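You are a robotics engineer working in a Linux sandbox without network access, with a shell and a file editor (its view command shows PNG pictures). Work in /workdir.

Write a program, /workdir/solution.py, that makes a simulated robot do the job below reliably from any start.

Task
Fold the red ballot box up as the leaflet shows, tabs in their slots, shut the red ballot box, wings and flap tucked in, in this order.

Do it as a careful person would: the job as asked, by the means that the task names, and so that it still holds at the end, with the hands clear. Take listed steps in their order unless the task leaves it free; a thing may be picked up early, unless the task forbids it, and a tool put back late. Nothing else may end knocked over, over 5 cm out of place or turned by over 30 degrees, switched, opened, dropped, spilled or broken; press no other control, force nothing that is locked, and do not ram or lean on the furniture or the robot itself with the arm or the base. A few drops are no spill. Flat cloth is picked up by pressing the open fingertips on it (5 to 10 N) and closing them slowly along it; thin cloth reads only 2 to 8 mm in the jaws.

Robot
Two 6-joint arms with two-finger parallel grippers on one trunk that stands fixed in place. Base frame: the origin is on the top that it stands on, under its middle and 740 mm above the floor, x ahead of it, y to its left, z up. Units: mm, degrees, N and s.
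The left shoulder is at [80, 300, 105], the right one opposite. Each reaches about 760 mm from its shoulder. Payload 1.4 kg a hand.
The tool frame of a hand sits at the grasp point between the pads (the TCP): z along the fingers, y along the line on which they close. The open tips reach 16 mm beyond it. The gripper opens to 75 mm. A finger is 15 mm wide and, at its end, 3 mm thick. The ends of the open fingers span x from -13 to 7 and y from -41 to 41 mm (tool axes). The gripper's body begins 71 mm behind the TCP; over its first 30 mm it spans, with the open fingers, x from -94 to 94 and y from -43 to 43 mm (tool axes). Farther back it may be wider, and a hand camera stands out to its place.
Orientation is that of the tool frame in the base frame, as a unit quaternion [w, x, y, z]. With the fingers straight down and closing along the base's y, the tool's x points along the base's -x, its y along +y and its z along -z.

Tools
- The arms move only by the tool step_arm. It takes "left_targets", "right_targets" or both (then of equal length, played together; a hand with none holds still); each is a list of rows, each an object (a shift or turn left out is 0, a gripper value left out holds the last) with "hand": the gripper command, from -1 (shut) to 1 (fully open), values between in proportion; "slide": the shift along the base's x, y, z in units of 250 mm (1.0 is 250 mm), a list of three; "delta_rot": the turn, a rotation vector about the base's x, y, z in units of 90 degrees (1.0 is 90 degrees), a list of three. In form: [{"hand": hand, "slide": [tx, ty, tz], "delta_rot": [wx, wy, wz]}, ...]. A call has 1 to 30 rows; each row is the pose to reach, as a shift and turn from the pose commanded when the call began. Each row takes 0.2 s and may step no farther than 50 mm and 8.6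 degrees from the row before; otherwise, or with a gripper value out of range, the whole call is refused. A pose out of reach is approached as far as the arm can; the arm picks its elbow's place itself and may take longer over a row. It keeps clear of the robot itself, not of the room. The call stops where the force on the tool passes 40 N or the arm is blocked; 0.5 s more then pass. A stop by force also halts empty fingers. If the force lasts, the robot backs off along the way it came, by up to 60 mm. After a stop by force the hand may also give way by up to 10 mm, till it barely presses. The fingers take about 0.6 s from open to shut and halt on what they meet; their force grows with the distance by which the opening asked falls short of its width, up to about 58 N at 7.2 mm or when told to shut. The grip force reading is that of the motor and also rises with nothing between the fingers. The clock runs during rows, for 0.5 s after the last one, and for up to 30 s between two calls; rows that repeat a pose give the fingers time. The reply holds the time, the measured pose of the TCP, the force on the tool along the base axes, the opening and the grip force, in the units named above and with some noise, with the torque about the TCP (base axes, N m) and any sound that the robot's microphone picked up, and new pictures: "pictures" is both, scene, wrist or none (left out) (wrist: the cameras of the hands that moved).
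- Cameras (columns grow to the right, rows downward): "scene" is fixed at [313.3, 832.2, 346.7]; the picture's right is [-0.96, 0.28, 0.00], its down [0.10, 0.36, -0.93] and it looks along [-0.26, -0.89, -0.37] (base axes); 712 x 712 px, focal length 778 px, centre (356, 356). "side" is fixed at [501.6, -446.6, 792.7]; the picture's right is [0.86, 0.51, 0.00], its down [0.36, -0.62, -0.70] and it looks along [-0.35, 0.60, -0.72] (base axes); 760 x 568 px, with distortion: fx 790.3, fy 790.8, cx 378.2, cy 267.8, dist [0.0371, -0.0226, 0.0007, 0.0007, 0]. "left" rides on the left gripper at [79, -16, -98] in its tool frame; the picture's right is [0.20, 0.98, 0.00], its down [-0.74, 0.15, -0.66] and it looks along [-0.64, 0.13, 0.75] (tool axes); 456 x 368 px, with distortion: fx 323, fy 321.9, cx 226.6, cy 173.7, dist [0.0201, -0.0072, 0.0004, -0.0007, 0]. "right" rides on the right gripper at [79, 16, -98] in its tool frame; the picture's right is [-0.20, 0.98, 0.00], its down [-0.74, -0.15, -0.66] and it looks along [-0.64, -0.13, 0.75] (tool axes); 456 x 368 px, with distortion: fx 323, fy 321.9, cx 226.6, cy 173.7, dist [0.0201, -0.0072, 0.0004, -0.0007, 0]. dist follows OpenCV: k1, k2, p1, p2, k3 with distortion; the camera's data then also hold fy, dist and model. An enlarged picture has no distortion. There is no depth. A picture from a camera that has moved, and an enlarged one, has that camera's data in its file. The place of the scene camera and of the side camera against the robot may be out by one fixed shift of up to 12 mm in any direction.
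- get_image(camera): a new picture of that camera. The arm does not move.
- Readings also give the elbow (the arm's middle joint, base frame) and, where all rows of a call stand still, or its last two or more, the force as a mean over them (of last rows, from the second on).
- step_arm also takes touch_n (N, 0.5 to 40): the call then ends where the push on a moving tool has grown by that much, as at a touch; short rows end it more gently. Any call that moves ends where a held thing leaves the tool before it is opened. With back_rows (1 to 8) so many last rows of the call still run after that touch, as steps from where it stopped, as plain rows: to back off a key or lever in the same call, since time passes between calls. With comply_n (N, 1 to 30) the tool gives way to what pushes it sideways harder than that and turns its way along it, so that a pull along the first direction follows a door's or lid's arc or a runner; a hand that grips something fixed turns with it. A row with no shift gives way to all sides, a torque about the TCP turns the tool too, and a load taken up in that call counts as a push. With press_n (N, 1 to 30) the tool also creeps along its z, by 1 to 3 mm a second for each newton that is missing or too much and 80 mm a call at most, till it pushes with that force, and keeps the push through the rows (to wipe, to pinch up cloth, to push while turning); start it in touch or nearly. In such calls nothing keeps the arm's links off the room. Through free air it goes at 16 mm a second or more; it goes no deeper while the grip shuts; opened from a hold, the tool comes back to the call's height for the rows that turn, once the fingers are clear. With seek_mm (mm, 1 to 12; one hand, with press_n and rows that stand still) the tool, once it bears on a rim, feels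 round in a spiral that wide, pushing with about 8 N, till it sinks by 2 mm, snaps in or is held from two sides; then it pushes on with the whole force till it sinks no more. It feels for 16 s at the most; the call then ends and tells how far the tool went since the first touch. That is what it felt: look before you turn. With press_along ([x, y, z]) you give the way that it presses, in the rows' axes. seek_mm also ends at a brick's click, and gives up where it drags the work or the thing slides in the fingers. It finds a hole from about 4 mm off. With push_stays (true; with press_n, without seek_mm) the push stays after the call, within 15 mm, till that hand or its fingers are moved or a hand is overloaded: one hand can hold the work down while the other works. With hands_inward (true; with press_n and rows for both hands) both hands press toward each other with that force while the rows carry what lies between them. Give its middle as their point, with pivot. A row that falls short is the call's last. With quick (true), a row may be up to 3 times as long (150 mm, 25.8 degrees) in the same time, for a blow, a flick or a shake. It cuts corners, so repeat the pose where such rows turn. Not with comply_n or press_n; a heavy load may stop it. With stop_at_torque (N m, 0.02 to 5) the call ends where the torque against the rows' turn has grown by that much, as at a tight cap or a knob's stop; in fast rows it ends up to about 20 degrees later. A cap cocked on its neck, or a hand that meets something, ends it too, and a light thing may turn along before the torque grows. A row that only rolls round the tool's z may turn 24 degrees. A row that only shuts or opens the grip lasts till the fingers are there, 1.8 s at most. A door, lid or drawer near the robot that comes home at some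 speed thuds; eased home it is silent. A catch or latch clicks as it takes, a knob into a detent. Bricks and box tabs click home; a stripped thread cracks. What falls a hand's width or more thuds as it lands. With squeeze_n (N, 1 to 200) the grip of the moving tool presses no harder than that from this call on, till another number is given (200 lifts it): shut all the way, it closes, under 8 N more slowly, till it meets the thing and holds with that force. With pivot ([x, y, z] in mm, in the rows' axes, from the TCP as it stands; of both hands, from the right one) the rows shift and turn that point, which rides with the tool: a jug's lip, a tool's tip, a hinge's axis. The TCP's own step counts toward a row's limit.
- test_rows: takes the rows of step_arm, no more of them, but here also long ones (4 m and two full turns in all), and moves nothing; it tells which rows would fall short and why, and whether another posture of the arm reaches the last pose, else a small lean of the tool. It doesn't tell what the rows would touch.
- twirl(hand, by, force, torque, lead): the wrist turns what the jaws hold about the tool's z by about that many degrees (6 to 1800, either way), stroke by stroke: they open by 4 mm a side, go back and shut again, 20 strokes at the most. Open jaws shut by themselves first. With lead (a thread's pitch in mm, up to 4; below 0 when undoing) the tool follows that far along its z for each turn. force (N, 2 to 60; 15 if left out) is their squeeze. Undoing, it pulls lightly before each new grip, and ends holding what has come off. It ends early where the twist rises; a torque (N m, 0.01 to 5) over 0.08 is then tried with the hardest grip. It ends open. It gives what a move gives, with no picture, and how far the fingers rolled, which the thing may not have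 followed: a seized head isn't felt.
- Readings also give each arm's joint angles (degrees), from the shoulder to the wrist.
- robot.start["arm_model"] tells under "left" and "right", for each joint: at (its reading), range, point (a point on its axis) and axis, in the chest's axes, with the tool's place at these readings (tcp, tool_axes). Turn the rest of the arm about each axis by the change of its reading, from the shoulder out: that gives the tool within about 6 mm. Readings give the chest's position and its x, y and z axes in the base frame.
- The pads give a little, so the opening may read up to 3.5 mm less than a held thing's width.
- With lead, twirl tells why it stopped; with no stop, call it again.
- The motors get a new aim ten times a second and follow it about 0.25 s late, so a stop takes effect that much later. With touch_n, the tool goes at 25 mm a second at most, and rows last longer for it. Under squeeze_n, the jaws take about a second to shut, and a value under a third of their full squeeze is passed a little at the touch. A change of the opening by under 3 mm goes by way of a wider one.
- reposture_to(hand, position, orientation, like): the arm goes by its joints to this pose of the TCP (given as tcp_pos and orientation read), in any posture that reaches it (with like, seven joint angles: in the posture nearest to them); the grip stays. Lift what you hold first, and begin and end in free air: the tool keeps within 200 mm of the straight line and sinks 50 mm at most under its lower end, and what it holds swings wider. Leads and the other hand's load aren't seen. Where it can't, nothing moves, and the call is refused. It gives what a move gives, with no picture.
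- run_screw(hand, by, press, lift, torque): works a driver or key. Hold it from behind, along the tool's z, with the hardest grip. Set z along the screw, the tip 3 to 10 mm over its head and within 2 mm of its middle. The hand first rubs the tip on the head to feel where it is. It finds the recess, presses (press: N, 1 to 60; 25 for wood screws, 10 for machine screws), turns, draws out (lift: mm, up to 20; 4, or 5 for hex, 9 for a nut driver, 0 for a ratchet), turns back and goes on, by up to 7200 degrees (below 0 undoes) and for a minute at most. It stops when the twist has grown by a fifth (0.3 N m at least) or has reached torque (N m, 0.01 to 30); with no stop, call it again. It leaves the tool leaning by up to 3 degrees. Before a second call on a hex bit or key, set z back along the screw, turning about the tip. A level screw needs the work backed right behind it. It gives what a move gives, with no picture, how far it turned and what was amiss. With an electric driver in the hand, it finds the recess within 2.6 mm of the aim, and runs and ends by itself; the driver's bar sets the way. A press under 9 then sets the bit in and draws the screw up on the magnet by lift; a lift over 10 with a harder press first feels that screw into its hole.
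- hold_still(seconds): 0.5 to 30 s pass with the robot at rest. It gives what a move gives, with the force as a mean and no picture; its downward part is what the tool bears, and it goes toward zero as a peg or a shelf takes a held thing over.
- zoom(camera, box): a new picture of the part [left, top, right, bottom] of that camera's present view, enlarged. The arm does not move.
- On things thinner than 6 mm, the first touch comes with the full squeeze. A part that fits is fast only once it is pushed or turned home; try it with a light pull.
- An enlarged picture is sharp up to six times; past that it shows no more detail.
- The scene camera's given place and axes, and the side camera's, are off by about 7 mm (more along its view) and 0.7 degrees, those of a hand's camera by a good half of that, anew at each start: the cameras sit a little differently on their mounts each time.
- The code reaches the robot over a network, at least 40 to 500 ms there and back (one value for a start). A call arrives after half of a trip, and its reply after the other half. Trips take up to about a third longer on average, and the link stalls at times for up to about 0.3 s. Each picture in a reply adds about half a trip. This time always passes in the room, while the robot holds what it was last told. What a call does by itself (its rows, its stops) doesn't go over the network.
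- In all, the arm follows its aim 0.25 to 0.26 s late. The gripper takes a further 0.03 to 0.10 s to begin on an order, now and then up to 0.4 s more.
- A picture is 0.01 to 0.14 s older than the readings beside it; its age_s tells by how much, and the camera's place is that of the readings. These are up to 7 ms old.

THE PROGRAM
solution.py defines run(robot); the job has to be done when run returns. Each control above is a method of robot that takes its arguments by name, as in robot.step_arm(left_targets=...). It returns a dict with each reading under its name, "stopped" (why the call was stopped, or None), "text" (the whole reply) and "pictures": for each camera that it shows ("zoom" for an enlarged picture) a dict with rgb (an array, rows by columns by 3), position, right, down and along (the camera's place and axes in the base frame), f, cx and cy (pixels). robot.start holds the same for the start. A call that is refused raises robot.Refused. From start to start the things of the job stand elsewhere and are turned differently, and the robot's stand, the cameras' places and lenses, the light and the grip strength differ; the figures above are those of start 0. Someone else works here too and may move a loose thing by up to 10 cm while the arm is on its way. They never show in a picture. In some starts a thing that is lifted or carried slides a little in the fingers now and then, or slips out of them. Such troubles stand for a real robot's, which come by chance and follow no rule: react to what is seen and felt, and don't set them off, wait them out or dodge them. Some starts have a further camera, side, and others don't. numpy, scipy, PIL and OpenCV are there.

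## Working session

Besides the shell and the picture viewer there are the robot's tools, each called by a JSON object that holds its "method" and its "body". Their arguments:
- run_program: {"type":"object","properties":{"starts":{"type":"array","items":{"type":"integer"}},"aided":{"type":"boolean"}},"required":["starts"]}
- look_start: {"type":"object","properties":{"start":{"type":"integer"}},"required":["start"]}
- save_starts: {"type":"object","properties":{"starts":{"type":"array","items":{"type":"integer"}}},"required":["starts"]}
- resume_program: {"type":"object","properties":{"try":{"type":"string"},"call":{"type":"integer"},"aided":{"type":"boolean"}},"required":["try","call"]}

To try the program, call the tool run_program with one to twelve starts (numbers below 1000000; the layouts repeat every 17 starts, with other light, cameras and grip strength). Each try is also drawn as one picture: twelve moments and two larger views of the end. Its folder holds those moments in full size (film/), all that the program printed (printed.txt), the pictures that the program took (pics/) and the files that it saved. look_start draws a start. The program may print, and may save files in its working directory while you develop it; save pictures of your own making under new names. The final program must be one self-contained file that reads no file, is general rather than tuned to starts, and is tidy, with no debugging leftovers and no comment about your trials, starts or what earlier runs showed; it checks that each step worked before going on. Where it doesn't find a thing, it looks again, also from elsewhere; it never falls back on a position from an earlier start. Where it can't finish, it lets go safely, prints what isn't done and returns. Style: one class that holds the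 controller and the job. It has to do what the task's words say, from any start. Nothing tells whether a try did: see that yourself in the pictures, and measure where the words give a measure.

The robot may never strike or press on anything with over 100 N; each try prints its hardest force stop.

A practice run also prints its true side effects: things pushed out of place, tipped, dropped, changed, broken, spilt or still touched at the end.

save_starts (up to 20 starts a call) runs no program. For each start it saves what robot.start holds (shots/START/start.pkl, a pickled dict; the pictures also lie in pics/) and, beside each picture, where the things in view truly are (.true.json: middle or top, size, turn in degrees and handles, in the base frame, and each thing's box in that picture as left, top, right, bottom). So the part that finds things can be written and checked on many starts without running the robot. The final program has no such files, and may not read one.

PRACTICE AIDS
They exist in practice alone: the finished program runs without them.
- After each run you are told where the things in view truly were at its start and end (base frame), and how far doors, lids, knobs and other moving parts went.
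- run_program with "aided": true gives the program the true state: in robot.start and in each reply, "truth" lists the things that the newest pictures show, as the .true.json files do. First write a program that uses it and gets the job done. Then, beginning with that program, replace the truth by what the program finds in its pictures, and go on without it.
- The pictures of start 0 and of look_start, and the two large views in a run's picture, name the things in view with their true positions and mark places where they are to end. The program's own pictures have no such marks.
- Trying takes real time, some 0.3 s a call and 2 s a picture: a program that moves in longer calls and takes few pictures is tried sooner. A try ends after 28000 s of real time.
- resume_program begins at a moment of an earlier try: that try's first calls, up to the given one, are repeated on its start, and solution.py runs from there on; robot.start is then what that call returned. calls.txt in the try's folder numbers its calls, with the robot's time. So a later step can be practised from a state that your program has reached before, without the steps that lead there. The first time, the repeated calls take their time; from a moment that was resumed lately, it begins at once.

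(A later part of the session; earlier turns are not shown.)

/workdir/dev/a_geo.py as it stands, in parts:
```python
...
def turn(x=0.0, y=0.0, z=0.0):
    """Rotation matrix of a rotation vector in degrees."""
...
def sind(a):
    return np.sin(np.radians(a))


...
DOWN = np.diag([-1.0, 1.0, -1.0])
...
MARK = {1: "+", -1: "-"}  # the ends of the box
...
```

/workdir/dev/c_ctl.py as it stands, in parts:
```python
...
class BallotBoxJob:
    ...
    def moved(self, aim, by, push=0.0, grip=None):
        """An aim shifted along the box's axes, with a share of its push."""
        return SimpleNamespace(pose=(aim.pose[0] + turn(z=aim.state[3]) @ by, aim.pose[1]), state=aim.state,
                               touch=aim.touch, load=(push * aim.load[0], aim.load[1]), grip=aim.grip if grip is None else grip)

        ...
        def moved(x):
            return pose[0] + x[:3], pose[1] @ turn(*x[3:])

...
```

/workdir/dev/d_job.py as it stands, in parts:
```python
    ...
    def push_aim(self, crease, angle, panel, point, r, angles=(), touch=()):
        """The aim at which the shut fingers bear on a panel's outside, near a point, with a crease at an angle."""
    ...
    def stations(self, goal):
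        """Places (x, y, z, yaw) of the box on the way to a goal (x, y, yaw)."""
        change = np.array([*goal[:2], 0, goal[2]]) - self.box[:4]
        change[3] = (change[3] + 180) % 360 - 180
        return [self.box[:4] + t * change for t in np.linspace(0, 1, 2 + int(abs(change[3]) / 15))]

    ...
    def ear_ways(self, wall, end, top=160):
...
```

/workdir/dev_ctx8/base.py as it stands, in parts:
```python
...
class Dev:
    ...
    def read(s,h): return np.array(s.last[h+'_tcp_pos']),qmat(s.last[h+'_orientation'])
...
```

```bash
cd /workdir; sed -n 278,306p dev/c_ctl.py; sed -n 1,300p dev/d_job.py
```

```text
            r = view.given[1] @ look.T
            q = view.joints[hand] = joints_for(hand, (view.given[0] - r @ place, r))
            view.bent = sag(hand, q) - FLEX * torques(hand, q, *self.load[hand])
        self.mask_robot(view, self.error)
        return view

    def mask_robot(self, view, errors):
        view.rods, view.hands = list(STAND), []
        for hand, q in view.joints.items():
            own, margin = hand == view.camera, 7 if errors[hand].any() else 18
            view.hands.append((true_pose(hand, q, errors[hand], view.bent if own else None), view.openings[hand],
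                               5 if own else margin))
            view.rods += [(a, b, size + margin - 3) for a, b, size in arm_rods(hand, q, errors[hand])[:9 if own else 12]]

    def picture(self, camera):
        return self.note_robot(make_view(self.call("get_image", camera=camera)["pictures"][camera], camera))

    def watch_ways(self, hand, heading, dip):
        """Aims at which the hand's camera overlooks the box, those nearest to a direction first."""
        place, look = self.mount[hand]
        camera = axes(look @ (0, -sind(6), cosd(6)), look[:, 1])
        wanted, *others = (self.box_axes().T @ turn(z=-SIGN[hand] * h) @ (cosd(d), 0, -sind(d))
                           for h, d in [(heading, dip), *product(range(0, 360, 20), (26, 38, 50, 62, 74))])
        for along in [wanted] + sorted(others, key=lambda a: -a @ wanted):
            for far, roll in product((370, 310, 430), sorted(range(-150, 181, 30), key=abs)):
                r = turn(*(SIGN[hand] * roll * along)) @ axes(along, np.array([0, 0, 1.0])) @ camera.T
                yield [self.aim((0, 15, 40) - far * along, r, grip=75, at=place)]

    def watch(self, hand, viewpoint):

    # ------------------------------------------------------------ pressing and pushing

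    def press(self, hand, aim):
        """Brings the shut fingers down on an aim and presses with its push."""
        self.travel(hand, self.moved(aim, (0, 0, 20)))
        self.move(12, hold=1, **{hand: self.moved(aim, (0, 0, -2), 0.2)})
        self.move(12, hold=2, **{hand: self.moved(aim, (0, 0, -2), 1)})

    def here(self, hand, grip=None):
        """The aim at which a hand stays where it is, without load."""
        return self.aim(self.tip(hand), self.box_axes().T @ self.pose(hand)[1], grip=grip)

    def lift_off(self, hand, by=(0, 0, 30)):
        self.move(20, **{hand: [self.here(hand), self.moved(self.here(hand), by)]})
        self.presser = None if self.presser == hand else self.presser

    def withdraw(self):
        """Lets go of everything and draws each hand back along its fingers."""
        order = sorted(HANDS, key=lambda h: (h in (self.holder, self.presser), -self.clearance(h)))
        self.holder = self.presser = None
        for hand in order:
            gripping = self.grip[hand] < self.opening(hand) - 1
            here = self.here(hand, min(75, self.opening(hand) + 25 * gripping))
            with suppress(Unfinished):
                if self.clearance(hand) < 40:
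                    self.move(hold=3, **{hand: here})
                    self.move(15, **{hand: self.moved(here, self.box_axes().T @ here.pose[1][:, 2] * -50 + (0, 0, 10))})
            with suppress(Unfinished):
                self.travel(hand, HOME)

    def clearance(self, hand):
        """How far a hand is from the card."""
        return card_distance(panel_frames(self.box), hand_skin(self.pose(hand), self.opening(hand))[:, :3]).min()

    def pin_floor(self, hand, points, way, leans):
        """Presses the floor down at one of some points, clear of the other hand's way and of what that folds."""
        ways = ([self.aim((*point, 2 * HALF + 6 * abs(r[2, 0])), r, (0, 0, -24), 0, angles=angles, touch=["floor"])
                 for angles in ({}, zip(NAMES[1:], way[-1].state[6:]))]
                for r in tool_turns(leans) for point in points)
        pin = self.roomiest(hand, ways, self.sweep(OTHER[hand], way[-3:]), 20)
        self.give_way(OTHER[hand], pin)
        self.press(hand, pin[0])

    def push_aim(self, crease, angle, panel, point, r, angles=(), touch=()):
        """The aim at which the shut fingers bear on a panel's outside, near a point, with a crease at an angle."""
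        angles = {crease: angle, **dict(angles)}
        place, frame = self.spot(panel, (*point, 0), angles)
        skin = BLADE_SKIN @ r.T @ frame + (*point, 0)
        depth = skin[on_panel(INDEX[panel], skin[:, :2]), 2].max()
        _, hinge, (dx, dy), _ = PANELS[crease]
        lever = abs(np.subtract(point, hinge) @ (dy, -dx))
        force = MOMENT[crease.rstrip("+-")] / lever * np.clip((angle - self.angle(crease)) / 20, 0, 1)
        return self.aim(place - (depth + HALF) * frame[:, 2], r, force * frame[:, 2], 0, angles=angles,
                        touch=[panel, *touch])

    def expect(self, angles):
        """Notes where creases should now be; the next look tells where they are."""
        self.box = self.state(angles)

    # ------------------------------------------------------------ the front wall

    def find_table_edge(self):
        """Feels for the table's far edge, beside the blank."""
        hand = "right" if self.box[1] > 0 else "left"
        frames, near, far = panel_frames(self.box), 230.0, 430.0
        lines = [block(np.arange(near + 40, far, 10), (y,), (0,)) for y in SIGN[hand] * np.arange(120, 400, 10)]
        y = next(line[0, 1] for line in lines if card_distance(frames, line).min() > 22)
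        r = self.box_axes().T @ axes((0.15, 0, -1), (0, SIGN[hand], 0))
        for _ in range(4):
            x = (near + far) / 2
            aim = self.aim(self.to_box(np.array([x, y, 15])), r, grip=0)
            self.give_way(OTHER[hand], [aim])
            self.travel(hand, aim, margin=10)
            self.move(12, hold=2, **{hand: self.moved(aim, (0, 0, -27))})
            near, far = (x, far) if self.pose(hand)[0][2] > -4.5 else (near, x)
            self.move(**{hand: aim})
        self.edge = far + 4

    def drag_ways(self, hand, stations):
        """Ways on which the shut fingers slide a hand's end of the flat blank along."""
        end = SIGN[hand] * np.sign(sind(self.box[3]))
        for (x, y), lean, roll in product(((135, 25), (135, -35), (80, -25), (80, -90), (125, 90), (30, -35)), (8, 22),
                                          (90, 270, 45, 135, 225, 315, 0, 180)):
            r, point = turn(y=end * lean) @ turn(z=roll) @ DOWN, np.array([end * x, y, 0])
            places = np.array([box[:3] + turn(z=box[3]) @ point for box in stations])
            along = unit(places[-1] - places[0] + 1e-6)
            if places[:, 0].max() < self.edge - 25:
                yield [self.aim(point + (0, 0, 1 + 6 * abs(r[2, 0])), r, 3.5 * along @ turn(z=box[3]) - (0, 0, 11), 0, box=box,
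                                touch=NAMES) for box in stations]

    def drag_blank(self, goal):
        """Presses on both ends of the flat blank and slides it along the table, toward (x, y, yaw)."""
        change = np.subtract(goal, self.box[[0, 1, 3]])
        stations = self.stations(self.box[[0, 1, 3]] + change / max(1, np.linalg.norm(change[:2]) / 130, abs(change[2]) / 40))
        near = "left" if self.box[1] > 0 else "right"
        ways = {near: self.roomiest(near, self.drag_ways(near, stations), NO_ARM)}
        ways[OTHER[near]] = self.roomiest(OTHER[near], self.drag_ways(OTHER[near], stations), self.sweep(near, ways[near]))
        self.give_way(OTHER[near], ways[near])
        for hand, way in ways.items():
            start = self.moved(way[0], (0, 0, 0))
            start.load = (way[0].load[0] * (0, 0, 1), start.load[1])
            self.press(hand, start)
        goals = {h: self.pose(h)[0] + way[-1].pose[0] - way[0].pose[0] for h, way in ways.items()}
        self.move(10, hold=2, **ways)
        self.box[:4] = stations[-1]
        for _ in range(3):
            lack = {h: (goals[h] - self.pose(h)[0]) @ self.box_axes() * (1, 1, 0) for h in HANDS}
            if max(map(np.linalg.norm, lack.values())) < 4:
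                break
            ways = {h: [self.moved(way[-1], lack[h].clip(-20, 20), 1)] for h, way in ways.items()}
            self.move(10, hold=2, **ways)
        self.move(hold=1, **{h: self.here(h) for h in HANDS})
        self.move(**{h: self.moved(self.here(h), (0, 0, 35)) for h in HANDS})

    def overhang_lack(self, hand):
        """How much farther the blank has to go for a finger to get under its front wall, beyond the table's edge."""
        return self.edge + 14 - self.to_base((-45 * SIGN[hand], -95, 0))[0]

    def scoop_front(self, hand):
        """Gets under the front wall and folds it over, while the other hand keeps the floor down."""
        other, x = OTHER[hand], -45 * SIGN[hand]
        stages = ((-4, -110), (12, -110), (30, -107), (50, -104), (70, -104), (90, -104), (110, -104), (126, -104), (138, -104))
        ways = ([self.push_aim("front", a, "front", (x, y), r) for a, y in stages]
                for r in blade_turns((0, 1, 0), (40, 34, 28, 22)))
        way = self.roomiest(hand, ([self.moved(w[0], (0, -30, z)) for z in (45, 0)] + w for w in ways), NO_ARM, 18)
        points = [p for p in product((x, 0, -x), (25, 40)) if self.to_base((*p, 0))[0] < self.edge - 35]
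        self.pin_floor(other, points, way, (0, 20, 35))
        self.travel(hand, way[0])
        self.follow(hand, way[1:], 2.5)
        self.move(**{hand: [self.moved(a, (0, 0, 0)) for a in way[-2:-5:-1]] + [self.moved(way[-4], (0, -35, 10))]})
        self.expect({"front": sprung(138)})
        self.lift_off(other, (0, 0, 40))

    def raise_front(self, hand):
        if self.edge == np.inf:
            self.find_table_edge()
            self.look()
        yaw = 90 + 30 * SIGN[hand]
        self.attain("the blank does not lie at the table's edge", (),
                    lambda: abs(self.overhang_lack(hand)) < 10 and abs(self.box[3] - yaw) < 8 and abs(self.box[1]) < 55,
                    lambda: self.drag_blank((self.edge - 91, np.clip(self.box[1], -25, 25), yaw)), 5)
        self.scoop_front(hand)

    # ------------------------------------------------------------ the front wall as a handle

    def stations(self, goal):
        """Places (x, y, z, yaw) of the box on the way to a goal (x, y, yaw)."""
        change = np.array([*goal[:2], 0, goal[2]]) - self.box[:4]
        change[3] = (change[3] + 180) % 360 - 180
        return [self.box[:4] + t * change for t in np.linspace(0, 1, 2 + int(abs(change[3]) / 15))]

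    def carry_way(self, hand, stations, x, lean):
        """The aims of a grip on the front wall, for as many stations as it has room for."""
        best = []
        for side in (1, -1):
            way = []
            for box in stations:
                aim = self.aim((x, -56.5, 24), axes((sind(lean), 0, -cosd(lean)), (side, 0, 0)), grip=44, box=box, touch=["front"])
                aim.room = self.room(hand, [aim], NO_ARM)
                if aim.room < 12:
                    break
                way.append(aim)
            best = max(best, way, key=lambda w: (len(w), min((a.room for a in w), default=0)))
        return best

    def take_hold(self, hand, aim):
        """Grips the front wall from above."""
        over = self.moved(aim, (0, -40 * cosd(self.angle("front")), 0))
        self.give_way(OTHER[hand], [over])
        self.travel(hand, self.moved(over, (0, 0, 55)))
        offset = self.follow(hand, over, 2.5, 2)
        self.move(hold=4, **{hand: self.moved(aim, offset, grip=0)})
        self.holder, self.handle = hand, (self.to_box(aim.pose[0]), self.box_axes().T @ aim.pose[1])
        self.expect({"front": 90})

    def held_aim(self, box=None, lift=0.0, tilt=0.0, press=0.0):
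        """The holding hand's aim for a place of the box, lifted, or tilted so that its + end rises."""
        (place, r), lean, pivot = self.handle, turn(y=-tilt), np.array([-98 * np.sign(tilt), 0, 0])
        return self.aim(pivot + lean @ (place - pivot) + (0, 0, lift), lean @ r, (0, 0, -press), 0, box=box)

    def carry(self, stations):
        way = [self.held_aim(box, 3) for box in stations]
        self.give_way(OTHER[self.holder], way)
        self.move(**{self.holder: way})
        self.box[:4] = stations[-1]
        self.follow(self.holder, self.held_aim(), 2.5, 2)
        self.move(**{self.holder: self.held_aim(press=4)})

    def let_go(self):
        hand, self.holder = self.holder, None
        if hand:
            here = self.aim(self.tip(hand), self.handle[1], grip=44)
            self.give_way(OTHER[hand], [self.moved(here, (0, 0, 60))])
            self.move(hold=3, **{hand: here})
            self.move(**{hand: self.moved(here, (0, 0, 60))})
            self.look()

    def holds(self, hand, x):
        """Whether a hand has the front wall in its fingers, at about x."""
        return self.holder == hand and self.opening(hand) > 1.0 and np.linalg.norm(self.tip(hand) - (x, -56.5, 24)) < 12

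    def hold(self, hand, goal, x=0, lean=0):
        """Has a hand hold the box at a goal (x, y, yaw), by a leaning grip at x; changes grips on the way if it must."""
        for _ in range(5):
            stations = self.stations(goal)
            lack = stations[-1] - stations[0]
            if not self.holds(hand, x):
                self.let_go()
                stations = self.stations(goal)
                way = self.carry_way(hand, stations, x, lean)
                if len(way) < len(stations):
                    way = self.carry_way(hand, stations, 0, 0)
                if not way:
                    break
                self.take_hold(hand, way[0])
                stations = stations[:len(way)]
            elif np.linalg.norm(lack[:2]) < 12 and abs(lack[3]) < 5:
                return
            self.carry(stations)
            self.look()
        raise Unfinished("the box could not be brought into place")

    def hold_for(self, hand):
        """Has the box held, lid away from the robot, so that a hand can work at the end on its side."""
        s = SIGN[hand]
        goal = (238, -5 * s, -90 - 15 * s)
        if self.holder == hand:
            self.carry(self.stations(goal))
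        self.hold(OTHER[hand], goal, 45 * s, -33 * s)

    # ------------------------------------------------------------ the back wall

    def back_ways(self, x):
        for r in blade_turns((0, -1, 0), (54, 48, 42)):
            way = [self.push_aim("back", a, "flap", (x, y), r)
                   for a, y in ((7, 274), (20, 270), (38, 266), (56, 262), (74, 258), (92, 250)) if a > self.angle("back") - 30]
            way += [self.push_aim("back", a, "lid", (x, y), r) for a, y in ((102, 200), (106, 145))]
            way += [self.moved(self.push_aim("back", a, "back", (x, 106), r, {"lid": min(0, 125 - a)}, ["lid"]), (0, 0, 0), push)
                    for a, push in ((108, 1), (122, 1), (136, 1.3), (146, 2.5), (157 + 4 * self.attempt, 3.5))]
            yield [self.moved(way[0], (0, 30, z)) for z in (30, 0)] + way

    def raise_back(self, hand):
        """One hand tilts the blank and then keeps it down; the other gets under the flap and folds the back wall over."""
        other, end = OTHER[hand], -SIGN[hand]
        if self.holder:
            self.let_go()
        self.hold(hand, (205, -95 * end, 90 - 105 * end))
        way = self.roomiest(other, self.back_ways(52 * end))
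        self.travel(other, way[0])
        if self.angle("back") < 20:
            self.follow(hand, self.held_aim(tilt=12 * end), 3, 2, free=(0, 0, 1))
        self.follow(other, way[1:3], 3, 1)
        self.move(**{hand: self.held_aim()})
        here, self.holder = self.aim(self.tip(hand), self.handle[1], grip=44), None
        self.move(hold=3, **{hand: here})
        self.move(**{hand: self.moved(here, (0, 0, 60))})
        upright, aslant = (self.aim((48 * end, -22, 2), turn(x=lean) @ axes((0, 0, -1), (-end, 0, 0)), (0, 0, -20), 0,
                                    touch=["floor"]) for lean in (8, 38))
        self.press(hand, upright)
        self.follow(other, way[3:-5], 8, 0)
        self.move(10, **{hand: aslant})
        self.follow(other, way[-5:], 2)
        self.move(**{other: [self.moved(a, (0, 0, 0)) for a in way[:-6:-2]] + [self.moved(way[-5], (0, 60, 10))]})
        self.expect({"front": 66, "back": sprung(148), "lid": -8, "back ear+": -12, "back ear-": -12})
        self.move(10, **{hand: upright})
        self.lift_off(hand, (0, 0, 80))

    # ------------------------------------------------------------ ears and side walls

    def ear_ways(self, wall, end, top=160):
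        name, side = f"{wall} ear{MARK[end]}", 1 if wall == "back" else -1
        first = self.angle(name)
        angles = np.linspace(first - 12, top, 2 + int((top - first) / 24))
        for lean, swing, roll in product((40, 50, 28), (0.3, 0), range(0, 360, 45)):
            r = turn(y=end * lean) @ turn(z=roll) @ DOWN
            way = [self.push_aim(name, a, name, (134 * end, 76 * side), turn(z=-end * side * swing * (a - 30)) @ r, (),
                                 ["floor", "outer" + MARK[end]]) for a in angles]
            yield [self.moved(way[0], (30 * end, 5 * side, 30))] + way

    def fold_ear(self, hand, wall):
        """Folds an ear far in, so that it springs back to a right angle."""
        end = -SIGN[hand]
        name = f"{wall} ear{MARK[end]}"
        self.hold_for(hand)
        way = self.roomiest(hand, self.ear_ways(wall, end), enough=20)
        self.travel(hand, way[0])
        self.follow(hand, way[1:], 2)
        self.expect({name: 86})
        back = [self.moved(a, (0, 0, 0)) for a in way[::-1] if a.state[STATE[name]] > 60]
        self.move(12, **{hand: back + [self.moved(back[-1], (30 * end, 0, 30))]})

    def side_ways(self, end):
        outer, inner = "outer" + MARK[end], "inner" + MARK[end]
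        for y, r in product((0, 30, -30), blade_turns((-end, 0, 0), (54, 48, 42))):
            way = [self.push_aim(outer, a, inner, (x * end, y), r) for a, x in ((9, 216), (28, 213), (50, 210), (72, 208), (92, 205))]
            yield [self.moved(way[0], (30 * end, 0, z)) for z in (30, 0)] + way

    def raise_side(self, hand):
        """The holding hand tilts the box; the other gets under the side wall and folds it up."""
```

```bash
cd /workdir; sed -n 300,580p dev/d_job.py
```

```text
        """The holding hand tilts the box; the other gets under the side wall and folds it up."""
        end = -SIGN[hand]
        self.hold_for(hand)
        way = self.roomiest(hand, self.side_ways(end), enough=18)
        self.travel(hand, way[0])
        self.follow(self.holder, self.held_aim(tilt=8 * end), 3, 2, free=(0, 0, 1))
        self.follow(hand, way[1:3], 3, 1)
        self.move(**{self.holder: self.held_aim(press=4)})
        self.follow(hand, way[3:], 3, 1)
        self.move(**{hand: [self.moved(a, (12 * end, 0, -8)) for a in way[:-4:-1]] + [self.moved(way[-3], (45 * end, 0, -10))]})
        self.expect({"outer" + MARK[end]: 42, "top" + MARK[end]: 4})

    def nudge_back(self, hand):
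        """Pushes the back wall upright by its wing, so that its ears lie low enough for the side walls."""
        end = -SIGN[hand]
        wing = "wing" + MARK[end]
        self.hold_for(hand)
        ways = ([self.push_aim("back", a, wing, (122 * end, 186), r, angles, ["lid"])
                 for a, angles in ((self.angle("back") - 10, {}), (85, {}), (96, {"lid": 4, wing: 4}))]
                for back, slant, roll in product((20, 8, -4), (50, 65, 35), range(0, 360, 45))
                for r in [turn(x=-back) @ turn(y=end * slant) @ turn(z=roll) @ DOWN])
        way = self.roomiest(hand, ways, enough=18)
        self.travel(hand, way[0])
        self.follow(hand, way[1:], 4, 1)
        self.move(**{hand: [self.moved(a, (0, 0, 0)) for a in way[::-1]]})
        self.expect({"back": 85, "lid": -4})

    def roll_ways(self, end):
        """Ways on which one finger takes the inner wall round; a stage is the outer wall's angle, the roll, and the lean."""
        outer, top, inner = (name + MARK[end] for name in ("outer", "top", "inner"))
        first, rolled = self.angle(outer), self.angle(top) + self.angle(inner)
        stages = [(first - 14, 0, 38), (62, 10, 36), (82, 18, 32), (90, 38, 26), (90, 62, 22), (90, 86, 20), (90, 108, 16),
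                  (90, 130, 10), (90, 150, 3), (90, 166, 0), (90, 180, 0)]
        for slant, y in product((8, 16, 24, 0), (-14, -26, -2)):
            def aim(place, lean, push, grip, finger, angles):
                r = turn(x=slant) @ turn(y=end * lean) @ axes((0, 0, -1), (0, -1, 0))
                return self.aim(place, r, push, grip, (0, finger * end * np.sign(r[0, 1]) * grip / 2, 0), angles,
                                touch=[*side_panels(end), "floor"])

            way = []
            if rolled > 70:  # curled over already: the outer finger sets the wall upright first
                way = [aim((end * (x + 63 * cosd(wall)), y, 36), 30, (0, 0, 0), 75, 1, {outer: wall})
                       for x, wall in ((108, first), (100, 90))]
            for wall, roll, lean in stages[np.clip(int(rolled - 10) // 20 + 2, 7, 9) * len(way) // 2:]:
                angles = {outer: wall, top: roll / 2, inner: roll / 2}
                place, frame = self.spot(inner, (214 * end, y, -HALF), angles)
                grip = 70 if roll < 90 else (100.5 - end * place[0]) / cosd(lean)
                push = (MOMENT["inner"] / 50 * frame[:, 2] * min(1, (roll + 1) / 18) if roll < 90
                        else (-2.5 * end, 0, -2.4 * sind(roll)))
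                way.append(aim(place, lean, push, grip, -1, angles))
            yield [self.moved(way[0], (25 * end, 0, 0))] + way

    def roll_side(self, hand):
        """One finger rolls the inner wall over the ears, while the other backs the outer wall."""
        end = -SIGN[hand]
        self.hold_for(hand)
        way, self.rolling = self.roomiest(hand, self.roll_ways(end), enough=18), end
        self.travel(hand, way[0])
        rising = 5 if len(way) > 9 else 3
        offset = self.follow(hand, way[1:rising], 9, 0)
        self.follow(hand, way[rising:-1], 2, 0, offset)
        self.seat_tabs(hand, end, way[-1])

    def seat_tabs(self, hand, end, last):
        """Pinches the double wall and bears down; then, till the tabs click, lets the jaws slide down it and presses its top."""
        upright, y = self.box_axes().T @ last.pose[1], self.to_box(last.pose[0])[1]

        def bear(grip, press=0.0, z=28, step=5):
            with suppress(Unfinished):
                self.move(step, hold=2, **{hand: self.aim((95 * end, y, z), upright, (0, 0, -press), grip)})
            self.trace(hand, last, np.zeros(3), np.ones(3) * press)

        self.expect(zip(side_panels(end), ROLLED))
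        for loose in (10.2, 10.8):
            bear(7, step=25)
            bear(7, 20)
            if end not in self.seated:
                bear(7, 20 + np.clip(0.85 * (31 - self.force(hand)[2]), 0, 14))
            if end not in self.seated:
                bear(7, 22, step=25)
                bear(loose, 22)
            bear(15, z=24, step=25)
            if end in self.seated:
                break
        self.move(hold=1, **{hand: [self.aim((95 * end, y, z), upright, grip=30) for z in (28, 30, 95)]})
        if end not in self.seated:
            self.press(hand, self.roomiest(hand, self.top_ways(end), enough=18)[0])
            self.lift_off(hand)

    def top_ways(self, end):
        """Ways to press on the top of a side wall."""
        for lean, slant, side in product((0, 10), (0, 15, -15), (1, -1)):
            r = turn(x=slant) @ turn(y=end * lean) @ axes((0, 0, -1), (side, 0, 0))
            yield [self.aim((93 * end, 0, 66), r, (0, 0, -24), 0, touch=side_panels(end))]

    def fold_side(self, hand):
        """Folds the end of the box on a hand's side."""
        end = -SIGN[hand]
        outer, top, inner, *ears = side_panels(end)
        for ear in ears:
            self.attain(f"the {ear[:-1]} is not folded in", [ear], lambda: self.angle(ear) > 77,
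                        lambda: self.fold_ear(hand, ear.split()[0]))
        self.attain("a side wall is not raised", [outer], lambda: self.angle(outer) > 28, lambda: self.raise_side(hand))
        self.attain("the back wall is not upright", ["back"], lambda: self.angle("back") > 84 - 3 * self.attempt or self.seated,
                    lambda: self.nudge_back(hand))
        self.attain("the tabs are not in their slots", [outer, top, inner],
                    lambda: end in self.seated, lambda: self.roll_side(hand), 4)
        self.rolling = None

    # ------------------------------------------------------------ wings, flap and lid

    def wing_ways(self, end):
        """Ways in from the side of the upright lid; a stage is x and z on the lid, opening, wing's angle, force on it."""
        wing, upright = "wing" + MARK[end], {"lid": 90 - self.angle("back")}
        origin, lid = self.spot("lid", (0, 0, 0), upright)
        stages = ((150, -28, 56, 0, 0), (120, -22, 56, 0, 0), (120, 14, 56, 20, 1.2), (110, 32, 56, 52, 2.4),
                  (88, 38, 56, 90, 3), (70, 34, 48, 116, 3), (59, 25, 34, 138, 2), (54, 11.5, 12.5, 163, 0),
                  (54, 22, 27, 161, 0), (54, 36, 41, 140, 0), (56, 50, 55, 120, 0), (62, 68, 74, 95, 0))
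        for slant in (52, 60, 44):
            r = lid @ axes((-end * sind(slant), -cosd(slant), 0), (0, 1, 0))
            yield [self.aim(origin + lid @ (x * end, 160, z), r, lid @ (-end * sind(angle), 0, cosd(angle)) * force, grip,
                            (0, np.sign(r[:, 1] @ lid[:, 2]) * grip / 2, 0), {wing: angle, **upright}, touch=[wing, "lid"])
                   for x, z, grip, angle, force in stages]

    def fold_wing(self, hand):
        """Sweeps a wing round with one finger, pinches it toward the lid and lets it spring back."""
        end = -SIGN[hand]
        self.hold_for(hand)
        way = self.roomiest(hand, self.wing_ways(end), enough=14)
        self.travel(hand, way[0])
        offset = self.follow(hand, way[1:7], 3, 2)
        self.follow(hand, way[7], 99, 0, offset)
        self.move(6, **{hand: [self.moved(a, offset) for a in way[8:]]})
        self.move(**{hand: self.moved(way[-1], (75 * end, 0, 45))})
        self.expect({"wing" + MARK[end]: 90, "back": 89, "lid": -1})

    def pin_side(self, hand):
        """Presses the box down by the top of a side wall, leaning out of the lid's way."""
        end = -SIGN[hand]
        if self.presser == hand:
            return
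        if self.holder:
            self.carry(self.stations((238, 0, -90 + 2 * SIGN[hand])))
            self.let_go()
        r = turn(y=end * 32) @ axes((0, 0, -1), (0, -1, 0))
        for x in (93.5, 91.5, 95.5):
            aim = self.aim((x * end, -5, 67), r, (0, 0, -22), 0)
            self.travel(hand, self.moved(aim, (0, 0, 25)))
            offset = self.follow(hand, self.moved(aim, (0, 0, 5)), 1.2, 3) - (0, 0, 3)
            for share in (0, 0.3, 1):
                self.move(8, hold=2, **{hand: self.moved(aim, offset, share)})
                if self.tip(hand)[2] < 58:
                    break
            else:
                self.presser = hand
                return self.look()
            self.lift_off(hand, (0, 0, 40))
            self.look()
        raise Unfinished("the box could not be held down")

    def flap_ways(self, end):
        """Ways on which a hand grips the flap from above and bends it, with the lid leaning back."""
        lean, flap = self.angle("back") + self.angle("lid") - 90, self.angle("flap")
        stages = [(305, 40, lean, flap, 0), (250, 40, lean, flap, 0), (250, 0, lean, flap, 0), (250, 0, -8, 30, 2.5),
                  (250, 0, -15, 58, 3), (250, 0, -20, 84, 3), (250, 0, -20, 107, 3),
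                  (250, 0, -16, 85, 1.5), (250, 0, -10, 58, 0), (250, 40, -10, 58, 0), (310, 40, -10, 58, 0)]
        for slant, x, side in product((30, 38, 22), (0, -25), (-1, 1)):
            way = []
            for y, grip, lean, angle, force in stages:
                angles = {"lid": 90 + lean - self.angle("back"), "flap": angle}
                place, frame = self.spot("flap", (end * (x - (y - 250) * sind(slant)), y, 0), angles)
                r = frame @ turn(x=max(0, -lean - angle - 3)) @ axes((end * sind(slant), -cosd(slant), 0), (side * end, 0, 0))
                way.append(self.aim(place, r, (0, force, -1), grip, angles=angles, touch=["flap"]))
            yield way

    def crease_flap(self, hand):
        self.pin_side(OTHER[hand])
        way = self.roomiest(hand, self.flap_ways(SIGN[hand]), enough=18)
        self.travel(hand, way[0])
        offset = self.follow(hand, way[1], 2.5, 2)
        self.move(hold=4, **{hand: self.moved(way[2], offset)})
        self.follow(hand, way[3:7], 3, 2, offset, (0, 1, 0))
        self.move(hold=1, **{hand: [self.moved(a, offset, 1) for a in way[7:9]]})
        self.move(hold=3, **{hand: self.moved(way[9], offset)})
        self.move(**{hand: self.moved(way[10], offset)})
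        self.expect({"flap": 55})

    def rise(self):
        """The lid's angle over the level."""
        return 180 - self.angle("back") - self.angle("lid")

    def lid_ways(self, end, y, stages):
        """Ways on which the rear finger takes the lid down.

        A stage gives the back wall's angle, the lid's rise, the flap's angle, the opening, and the push on lid and flap."""
        for slant, side in product((25, 35, 12), (1, -1)):
            way = []
            for back, rise, flap, grip, on_lid, on_flap in stages:
                angles = {"back": back, "lid": 180 - back - rise, "flap": flap}
                r = turn(x=np.clip(90 - rise, 0, 30)) @ turn(y=-end * slant) @ axes((0, 0, -1), (side, 0, 0))
                place, lid = self.spot("lid", (20 * end, y, -HALF), angles)
                push = on_lid * lid[:, 2] + on_flap * self.spot("flap", (0, 0, 0), angles)[1][:, 2]
                corner = (-6 * np.sign(r[2, 0]), np.sign(r[1, 1]) * (grip / 2 if grip else -2), 0)
                way.append(self.aim(place, r, push, grip, corner, angles, touch=["lid", "flap", "front"]))
            yield [self.moved(way[0], (0, 0, 55))] + way

    def crease_lid(self, hand):
        """Takes the lid nearly down and lets it come back."""
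        self.pin_side(OTHER[hand])
        back, first, flap = self.angle("back"), self.rise(), self.angle("flap")
        stages = [(back, first + 9, flap, 0, 0, 0)] + [(89, a, flap, 0, 2.4, 0) for a in (76, 54, 32, 10) if a < first]
        way = self.roomiest(hand, self.lid_ways(SIGN[hand], 212, stages), enough=18)
        self.travel(hand, way[0])
        self.move(**{hand: way[1]})
        self.follow(hand, way[2:], 2.5, 2, free=(0, 1, 1))
        self.move(12, **{hand: [self.moved(a, (0, 0, 8)) for a in way[:-4:-1]]})
        self.expect({"lid": sprung(80)})

    def shut_lid(self, hand):
        """The rear finger takes the lid down, while the front one bends the flap in behind the front wall."""
        self.pin_side(OTHER[hand])
        flap = self.angle("flap")
        stages = [(self.angle("back"), self.rise() + 16, flap, 75, 0, 0), (89, 34, flap, 75, 1, 0), (88, 33, 76, 62, 0.5, 2),
                  (87, 33, 90, 50, 0.5, 3), (86, 33, 107, 38, 1.2, 3), (86, 27, 104, 38, 1.8, 3), (86, 21, 100, 38, 2, 3),
                  (86, 21, 98, 75, 2, 0), (86, 10, 92, 75, 2.8, 0), (86, -1, 86, 75, 4, 0)]
        way = self.roomiest(hand, self.lid_ways(SIGN[hand], 202, stages), enough=18)
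        self.travel(hand, way[0])
        self.move(**{hand: way[1]})
        offset = np.zeros(3)
        for aim in way[2:]:
            offset = self.follow(hand, aim, 2.5, 2, offset, (0, 1, 1))
        self.lift_off(hand, (0, -25, 50))
        self.expect({"back": 85, "lid": 96, "flap": 82})

    # ------------------------------------------------------------ the job

    def attain(self, lack, creases, done, step, tries=3):
        """Repeats a step that moves some creases until a look shows it done."""
        for self.attempt in range(tries):
            if done():
                return
            try:
                step()
            except Unfinished as trouble:
                print(f"Trouble: {trouble}.")
                self.withdraw()
            self.look(creases)
        if not done():
            raise Unfinished(lack)

    def fold_up(self, first):
        self.attain("the front wall is not raised", ["front"], lambda: self.angle("front") > 55, lambda: self.raise_front(first))
        self.attain("the back wall is not raised", ["back", "front", "lid", "back ear+", "back ear-"],
                    lambda: self.angle("back") > 80.5 - 4 * self.attempt,
                    lambda: self.raise_back(first))
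        for hand in (OTHER[first], first):
            if -SIGN[hand] not in self.seated:
                self.fold_side(hand)

    def shut(self, first):
        for hand in (first, OTHER[first]):
            wing = "wing" + MARK[-SIGN[hand]]
            self.attain("a wing is not folded in", [wing], lambda: self.angle(wing) > 80, lambda: self.fold_wing(hand))
        hand = OTHER[first]
        self.attain("the flap is not folded", ["flap"], lambda: self.angle("flap") > 42, lambda: self.crease_flap(hand))
        self.attain("the lid is not folded", ["lid"], lambda: self.rise() < 58, lambda: self.crease_lid(hand))
        self.attain("the lid is not shut", ["lid", "flap"], lambda: self.rise() < 4, lambda: self.shut_lid(hand))
        self.lift_off(first, (-20 * SIGN[first], 0, 40))
        self.look(["lid"])

    def work(self):
        try:
            self.calibrate()
            first = "right" if cosd(self.box[3]) > 0 else "left"
            self.fold_up(first)
            self.shut(first)
        except Unfinished as trouble:
            self.withdraw()
            print(f"Not done: {trouble}.")
```

```bash
cd /workdir; cat dev/devkit.py dev/exp.py dev/off.py; cat /tmp/lib.py; cat /tmp/e1.py; cat lg
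```

```text
import pickle, base64, zlib, time, traceback
from PIL import Image
np.set_printoptions(precision=1, suppress=True, linewidth=200)
TN={'front wall':'front','back wall':'back','lid':'lid','tuck flap':'flap'}
for w,e in (('right','+'),('left','-')):
    TN.update({w+' front ear':'front ear'+e,w+' back ear':'back ear'+e,w+' outer wall':'outer'+e,w+' wall top':'top'+e,w+' inner wall':'inner'+e,w+' lid wing':'wing'+e})
def short(n): return {'front':'F','back':'B','lid':'L','flap':'P'}.get(n) or (''.join(w[0] for w in n.split())+n[-1])
def ints(v): return '['+','.join(f'{x:.0f}' for x in v)+']'
OFFLINE=False
import builtins
def print(*a,**k):
    if OFFLINE: builtins.print(*a,**k)
    else:
        with open('log.txt','a') as f: builtins.print(*a,file=f)
class Dev(BallotBoxJob):
    def __init__(s,robot):
        s.n=0;s.truth={};s.t0=time.time();s.fresh=set();s.seen=set()
        if STATE_BLOB:
            s.__dict__.update(pickle.loads(zlib.decompress(base64.b64decode(STATE_BLOB))));s.robot=robot;s.t0=time.time();s.__dict__.setdefault('rolling',None);s.clicks=s.clicks if isinstance(s.clicks,dict) else {e:2*(e in s.__dict__.get('seated',())) for e in MARK};s.__dict__.setdefault('edge',np.inf);s.__dict__.setdefault('holder',None);s.__dict__.setdefault('presser',None);s.__dict__.setdefault('unsure',set(HANDS))
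        else: super().__init__(robot)
        s.note(robot.start)
    def note(s,r):
        if r.get('truth'): s.fresh=set()
        for x in r.get('truth') or []:
            if x['name'].startswith('red ballot box'): s.truth[TN.get(x['name'][15:],x['name'][15:])]=x;s.fresh.add(TN.get(x['name'][15:],''));s.seen.add(TN.get(x['name'][15:],''))
    def call(s,control,**a):
        s.n+=1;r=super().call(control,**a);s.note(r)
        extra=[l for l in r['text'].split('\n') if not l.startswith(('chest','taken','t:','left_','right_')) and 'times;' not in l and 'joints allow' not in l and 'stops so far' not in l]
        if extra: print('TEXT',s.n,extra)
        return r
    def drive(s,ways,*a,**k):
        for h,w in ways.items():
            for q,g in w:
                if joint_room(q)<1: print('LIMIT',s.n+1,h,ints(q));break
        return super().drive(ways,*a,**k)
    def true_state(s):
        t=s.truth;x=s.box.copy()
        for n in NAMES[1:]:
            if n in t: x[STATE[n]]=t[n]['now']
        x[:2]=t['']['centre'][:2];x[3]=t['']['yaw']
        if 'outer+' in s.fresh and 'outer-' in s.fresh:
            u=np.array(t['outer+']['pivot'])-t['outer-']['pivot'];x[3]=np.degrees(np.arctan2(u[1],u[0]))
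        return x
    def gauge(s):
        "offset between my frame and the truth"
        t=s.true_state();s.dyaw=s.box[3]-t[3];s.dpos=s.box[:3]-turn(z=s.dyaw)@t[:3]
    def cheat(s):
        t=s.true_state();t[:3]=turn(z=s.dyaw)@t[:3]+s.dpos;t[3]+=s.dyaw;s.box=t
    def show(s,tag,hands=HANDS):
        t=s.true_state() if s.truth else s.box
        a=' '.join(f"{short(n)}={t[STATE[n]]:.0f}"+('' if n in s.fresh else '?') for n in NAMES[1:] if abs(t[STATE[n]])>1.5 and not(n[:4]=='wing' and 85<t[STATE[n]]<93 and tag[0]==' ') and not(n=='front' and 88<t[STATE[n]]<92) and not(n[-1] in '+-' and n[:4]!='wing' and t[STATE['top'+n[-1]]]>79 and t[STATE['inner'+n[-1]]]>93 and tag!='seat'))
        b=s.truth.get('',{})
        print(f"{tag}#{s.n}",' '.join(f"{h[0].upper()}{ints(s.tip(h))}f{ints(s.force(h))}g{s.opening(h):.0f}" for h in hands),ints(b.get('centre',s.box[:2])),f"{t[3]:.0f}/{b.get('tilt',0)}",a if a!=getattr(s,'last_a',0) else '');s.last_a=a
    def keep(s,name,view,state=None,overlay=True):
        im=view.rgb.copy()
        if overlay:
            for u in silhouette(view,s.camera_pose(view),panel_frames(s.box if state is None else state)).pixels: cv2.circle(im,tuple(np.round(u).astype(int).tolist()),1,(0,255,255),-1)
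        Image.fromarray(im).save(f'v{s.n:03d}_{name}_{view.camera}.jpg',quality=88)
    def snap(s,name,*cams,overlay=False):
        for c in cams or s.fixed: s.keep(name,s.picture(c),overlay=overlay)
    def check(s,name):
        d={k:v for k,v in s.__dict__.items() if k not in('robot','views','fit')};d['reading']={k:v for k,v in s.reading.items() if k!='pictures'}
        for k in('eye','fixed'): d[k]={c:SimpleNamespace(**{a:b for a,b in v.__dict__.items() if a not in('rgb','excess','red')}) for c,v in d[k].items()}
        pickle.dump(d,open(f'ck_{name}.pkl','wb'))
    def roomiest(s,hand,ways,other=None,*a,**k):
        t=time.time();w=super().roomiest(hand,ways,other,*a,**k);o=s.shape(OTHER[hand]) if other is None else other
        R=np.array([[3*joint_room(q),*s.rooms(hand,q,a.grip or 0,panel_frames(a.state),o,a.touch,s.command(hand,a))] for a in w for q in [motor_angles(hand,a.pose,s.error[hand])]])
        r=turn(z=-w[-1].state[3])@w[-1].pose[1]
        if R.min()<18: print(' plan',hand,ints(R.min(0)),'z',ints(100*r[:,2]),'x',ints(100*r[:,0]),'q',ints(s.command(hand,w[-1])),f'{time.time()-t:.1f}s')
        return w
    def picture(s,cam):
        v=super().picture(cam);v.n=s.n;return v
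    def see_box(s,views,creases):
        s.views=views;s.fit=super().see_box(views,creases);s.nsee+=1;return s.fit
    def look(s,creases=()):
        if OFFLINE: s.overlook(s.VIEWS[-1 if 'lid' in creases[:1] else 0]);return
        s.seen=set();before=s.box.copy();s.nsee=0;t0=time.time()
        try: super().look(creases)
        finally:
            if s.nsee:
                f=s.fit;true=None;err=''
                if s.truth:
                    t=s.box.copy();s.box=f.x.copy();s.cheat();true=s.box;s.box=t;e=f.x-true;e[3]=(e[3]+180)%360-180
                    for end in '+-': e[STATE['top'+end]]+=e[STATE['inner'+end]];e[STATE['inner'+end]]=0
                    err=' '.join(f'{short(n) if n in NAMES else n}{e[i]:+.0f}' for n,i in STATE.items() if abs(e[i])>(1.5 if n=='yaw' else 3))
                    s.fresh=s.seen;s.show('look',[h for h in(s.holder,s.presser) if h])
                else: print(f'look#{s.n}',' '.join(f'{short(n) if n in NAMES else n}={f.x[i]:.0f}' for n,i in STATE.items() if abs(f.x[i])>3))
                print(f' see x{s.nsee} ag{f.agreement:.2f} least{f.least:.2f} {time.time()-t0:.0f}s',('ERR '+err) if err else '')
                pickle.dump(dict(views=[SimpleNamespace(**{a:b for a,b in v.__dict__.items() if a not in('rgb','excess','red','votes')}) for v in s.views],true=true,found=f.x,fresh=s.seen,before=before,creases=creases,holder=s.holder,presser=s.presser,tilt=s.truth.get('',{}).get('tilt',0),error=s.error,mount=s.mount,seated=set(s.seated)),open(f'look_{s.n:03d}.pkl','wb'))
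    def attain(s,lack,creases,done,step,tries=3):
        def st():
            s.check(f'{s.n:03d}');print('STEP',lack,creases,'t',s.reading['t'],'real',round(time.time()-s.t0));step()
        super().attain(lack,creases,done,st,tries)
    def follow(s,hand,*a,**k):
        o=super().follow(hand,*a,**k)
        return o
    verbose=1
    def trace(s,hand,aim,lack,offset):
        if s.verbose and not OFFLINE:
            if s.verbose>1: s.snap('t',s.cam)
            s.show(f' lack{ints(lack)}off{ints(offset)}',[hand])
    cam='side'
    def audit(s,hand,aims,tag=''):
        "clearances of aims: joints, root, mast, other arm, table, card"
        other=s.shape(OTHER[hand]);fr=panel_frames(s.box);g=s.grip[hand]
        for a in aims:
            g=g if a.grip is None else a.grip
            q=motor_angles(hand,a.pose,s.error[hand]);print(tag,ints(s.command(hand,a)),ints(s.rooms(hand,q,g,fr,other)))
    def close(s,name,cam,point,mm=30):
        "zoomed picture round a point given in box axes"
        if cam in HANDS:
            p,r=s.pose(cam);place,look=s.mount[cam];e=s.error[cam];pose=(p+r@(place+e[12:15]),r@look@turn(*e[15:]));v=s.eye[cam]
        else: v=s.fixed[cam];pose=s.camera_pose(v)
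        w=s.to_base(np.asarray(point,float));u=project(v,pose,w);h=v.size/v.size[0]*mm*v.focal[0]/np.linalg.norm(w-pose[0]);u=np.clip(u,h,v.size-h)
        r=s.call('zoom',camera=cam,box=[int(x) for x in(*(u-h),*(u+h))])
        im=(255*(r['pictures']['zoom']['rgb']/255.)**.6).astype(np.uint8);Image.fromarray(im).save(f'v{s.n:03d}_{name}_{cam}.jpg',quality=88)
    def point(s,hand,at):
        p,r=s.pose(hand);return s.to_box(p+r@at)
    def lies_still(s):
        r=super().lies_still();print('still',r,s.n,s.truth.get('',{}).get('centre'));return r
    def find_blank(s):
        super().find_blank();print('found',s.box[:4],s.truth.get('',{}).get('centre'),list(s.fixed))
    def adjust(s,views,apexes,reaches):
        r=super().adjust(views,apexes,reaches);print('share',np.round(r,2).tolist(),'apexes',len(apexes));return r
    def setup(s):
        s.calibrate();print(s.box[:4],{k:v for k,v in s.error.items()})
        if s.truth: s.gauge();print('gauge',s.dpos,s.dyaw)
        s.first='right' if cosd(s.box[3])>0 else 'left';s.check('cal')
def run(robot):
    s=Dev(robot)
    try:
        if not STATE_BLOB: s.setup()
        if OFFLINE: s.first='right' if cosd(s.box[3])>0 else 'left'
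        s.fold_up(s.first);s.shut(s.first);end='DONE'
    except Unfinished as e: end='UNFINISHED '+str(e)
    except Exception: print(traceback.format_exc());end='CRASH'
    print(end);builtins.print(end,'n',s.n,'t',s.reading['t'],'real',round(time.time()-s.t0))
"offline run of the built solution.py on an ideal robot (needs a checkpoint blob); args: layout [edge]"
import sys,numpy as np
G={};exec(open('/workdir/solution.py').read(),G)
from scipy.spatial.transform import Rotation
D=G['Dev'];G['OFFLINE']=True
L=[(216,196,118),(133,-30,78),(182,-31,110),(138,46,86),(127,11,-83),(218,98,114),(186,63,111),(189,48,68),(216,-7,73),(214,124,72),(173,-49,54),(186,17,80),(155,-46,103),(164,-16,77),(164,55,109),(158,-35,79),(167,83,89)]
def call(s,control,**a):
    s.n+=1;r=dict(s.reading);r.update(text='',stopped=None)
    if s.rolling and s.grip[G['HANDS'][s.rolling>0]]==7: s.clicks[s.rolling]=2
    if control=='step_arm': r['t']+=.5+.2*len(list(a.values())[0])
    for h in G['HANDS']:
        p,R=s.sent[h]
        if getattr(s,'want',{}).get(h) is not None:
            pose,load=s.want[h];q=G['motor_angles'](h,pose,s.error[h])+G['FLEX']*G['torques'](h,G['motor_angles'](h,pose,s.error[h]),*load);p,R=G['chain'](h,q)[0]
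        r[h+'_tcp_pos']=p-16*R[:,2];r[h+'_orientation']=np.roll(Rotation.from_matrix(R).as_quat(),1);r[h+'_gripper_width']=max(s.grip[h],2.5)
    s.reading=r;return r
D.call=call;D.force=lambda s,h:np.array([0,0,9.]);D.close=D.snap=D.show=D.picture=D.cheat=D.check=lambda *a,**k:None
old,oldt,oldi=D.move,D.travel,D.__init__
def move(s,*a,**k):
    s.want=getattr(s,'want',{})
    for h in G['HANDS']:
        if h in k: w=k[h][-1] if isinstance(k[h],list) else k[h];s.want[h]=(w.pose,w.load)
    old(s,*a,**k)
def travel(s,h,*a,**k):
    s.want=getattr(s,'want',{});s.want[h]=None;oldt(s,h,*a,**k)
def init(s,r):
    oldi(s,r)
    if len(sys.argv)>1: s.box[[0,1,3]]=L[int(sys.argv[1])];s.error={k:0*v for k,v in s.error.items()}
D.move=move;D.travel=travel;D.__init__=init
def edge(s): s.edge=float(sys.argv[2]) if len(sys.argv)>2 else 300
D.find_table_edge=edge
class R: start={}
G['run'](R())
import numpy as np
G={};exec(open('/workdir/solution.py').read(),G);G['OFFLINE']=True;globals().update(G)
class R: start={}
s=G['Dev'](R())
def rep(hand,way,other=None):
    o=NO_ARM if other is None else other
    Q=np.array([motor_angles(hand,a.pose,s.error[hand]) for a in way]);J=np.minimum(Q-LOW,HIGH-Q).min(0)
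    Rr=np.array([s.rooms(hand,q,a.grip or 0,panel_frames(a.state),o,a.touch,s.command(hand,a)) for a,q in zip(way,Q)]).min(0)
    return f"room {s.room(hand,way,o):.0f} J{ints(J)} R{ints(Rr.clip(None,99))}"
exec(open('/tmp/lib.py').read())
hand='left';end=-1;name='back ear-';side=1;top=160;other=s.shape('right')
def near(a):
    q=motor_angles(hand,a.pose,s.error[hand]);t=np.vstack(s.shapes(hand,q,0)[0][1:]);fr=panel_frames(a.state)
    d={n:(card_distance(fr,t[:,:3],[n])-t[:,3]) for n in NAMES if n not in a.touch};n=min(d,key=lambda n:d[n].min());return f'{short(n)}{d[n].min():.0f}'
for B,L,first in((82,-18,-37),(70,-7,-12),(76,-18,-36)):
  s.box[STATE['back']],s.box[STATE['lid']],s.box[STATE[name]]=B,L,first;res=[]
  for l0,l1,z0,z1,roll in product((40,55,70),(30,42,54),(-25,0,15),(0,20,40),(90,135,180,225,270)):
    angles=np.linspace(first-12,top,2+int((top-first)/40))
    way=[s.push_aim(name,a,name,(134*end,76*side),turn(z=-end*side*(z0+(z1-z0)*t))@turn(y=end*(l0+(l1-l0)*t))@turn(z=roll)@DOWN,(),['floor','outer-']) for a in angles for t in [(a-angles[0])/(top-angles[0])]]
    way=[s.moved(way[0],(30*end,5*side,30))]+way
    res.append((s.room(hand,way,other,2),l0,l1,z0,z1,roll,way))
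  for r in sorted(res,key=lambda r:-r[0])[:4]: print(B,r[1:6],rep(hand,r[6],other),ints([s.room(hand,[a],other) for a in r[6]]),near(r[6][1]),near(r[6][-1]))
#!/bin/bash
# lg run start from to : log lines between call numbers
grep -v "^TEXT [0-9]* \['stops so far[^']*'\]$" runs/$1_start$2/log.txt | awk -v a=$3 -v b=${4:-9999} '{ if (match($0,/#[0-9]+/)) n=substr($0,RSTART+1,RLENGTH-1)+0; if (n>=a && n<=b) print }' | cut -c1-${5:-170}
```

```bash
cd /workdir; python3 - <<'E'
import re
p='dev/d_job.py';s=open(p).read()
old=s[s.index("    def ear_ways"):s.index("    def fold_ear")]
new='''    def ear_ways(self, wall, end):
        """Ways to push an ear round, while the hand's lean and heading go from one pair of angles to another."""
        name, side = f"{wall} ear{MARK[end]}", 1 if wall == "back" else -1
        first, touch = self.angle(name), ["floor", "outer" + MARK[end]]
        for (start, stop), roll in product((((40, -12), (40, 40)), ((40, 0), (40, 0)), ((50, -12), (50, 40)), ((55, 0), (30, 40)),
                                            ((70, 0), (30, 40)), ((70, 0), (54, 40)), ((28, -12), (28, 40))), range(0, 360, 45)):
            way = [self.push_aim(name, angle, name, (134 * end, 76 * side),
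                                 turn(z=-end * side * heading) @ turn(y=end * lean) @ turn(z=roll) @ DOWN, (), touch)
                   for angle, lean, heading in np.linspace((first - 12, *start), (160, *stop), 2 + int((160 - first) / 24))]
            yield [self.moved(way[0], (30 * end, 5 * side, 30))] + way

'''
s=s.replace(old,new)
old=s[s.index("    def stations"):s.index("    def carry_way")]
new='''    def stations(self, goal, bulge=0.3):
        """Places (x, y, z, yaw) of the box on the way to a goal (x, y, yaw); while it turns, it keeps off the mast."""
        change = np.array([*goal[:2], 0, goal[2]]) - self.box[:4]
        change[3] = (change[3] + 180) % 360 - 180
        return [self.box[:4] + t * change + (bulge * abs(change[3]) * sind(180 * t), 0, 0, 0)
                for t in np.linspace(0, 1, 2 + int(abs(change[3]) / 15))]

'''
s=s.replace(old,new)
s=s.replace("np.linalg.norm(change[:2]) / 130, abs(change[2]) / 40))","np.linalg.norm(change[:2]) / 130, abs(change[2]) / 40), 0)")
open(p,'w').write(s)
E
./lg 058 27 60 | head -50; ./mk 058_start27 122
```

```text
look#72  [173,-49,2] 53/0 
 see x1 ag0.89 least0.46 14s 
STEP the blank does not lie at the table's edge () t 152.6 real 157
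look#90  [266,-33,2] 60/0 
 see x1 ag0.91 least0.67 13s 
STEP the blank does not lie at the table's edge () t 194.7 real 209
look#106  [276,-31,2] 60/0 
 see x1 ag0.92 least0.66 13s 
Trouble: the right hand has no room to work.
look#114  [276,-31,2] 60/0 
 see x1 ag0.92 least0.66 19s 
STEP the front wall is not raised ['front'] t 252.3 real 272
Trouble: the right hand has no room to work.
look#122  [276,-31,2] 60/0 
 see x1 ag0.92 least0.65 17s 
STEP the front wall is not raised ['front'] t 279.5 real 301
Trouble: the right hand has no room to work.
look#130  [276,-31,2] 60/0 
 see x1 ag0.92 least0.65 18s 
UNFINISHED the front wall is not raised
/workdir/runs/058_start27/ck_122.pkl call 122
```

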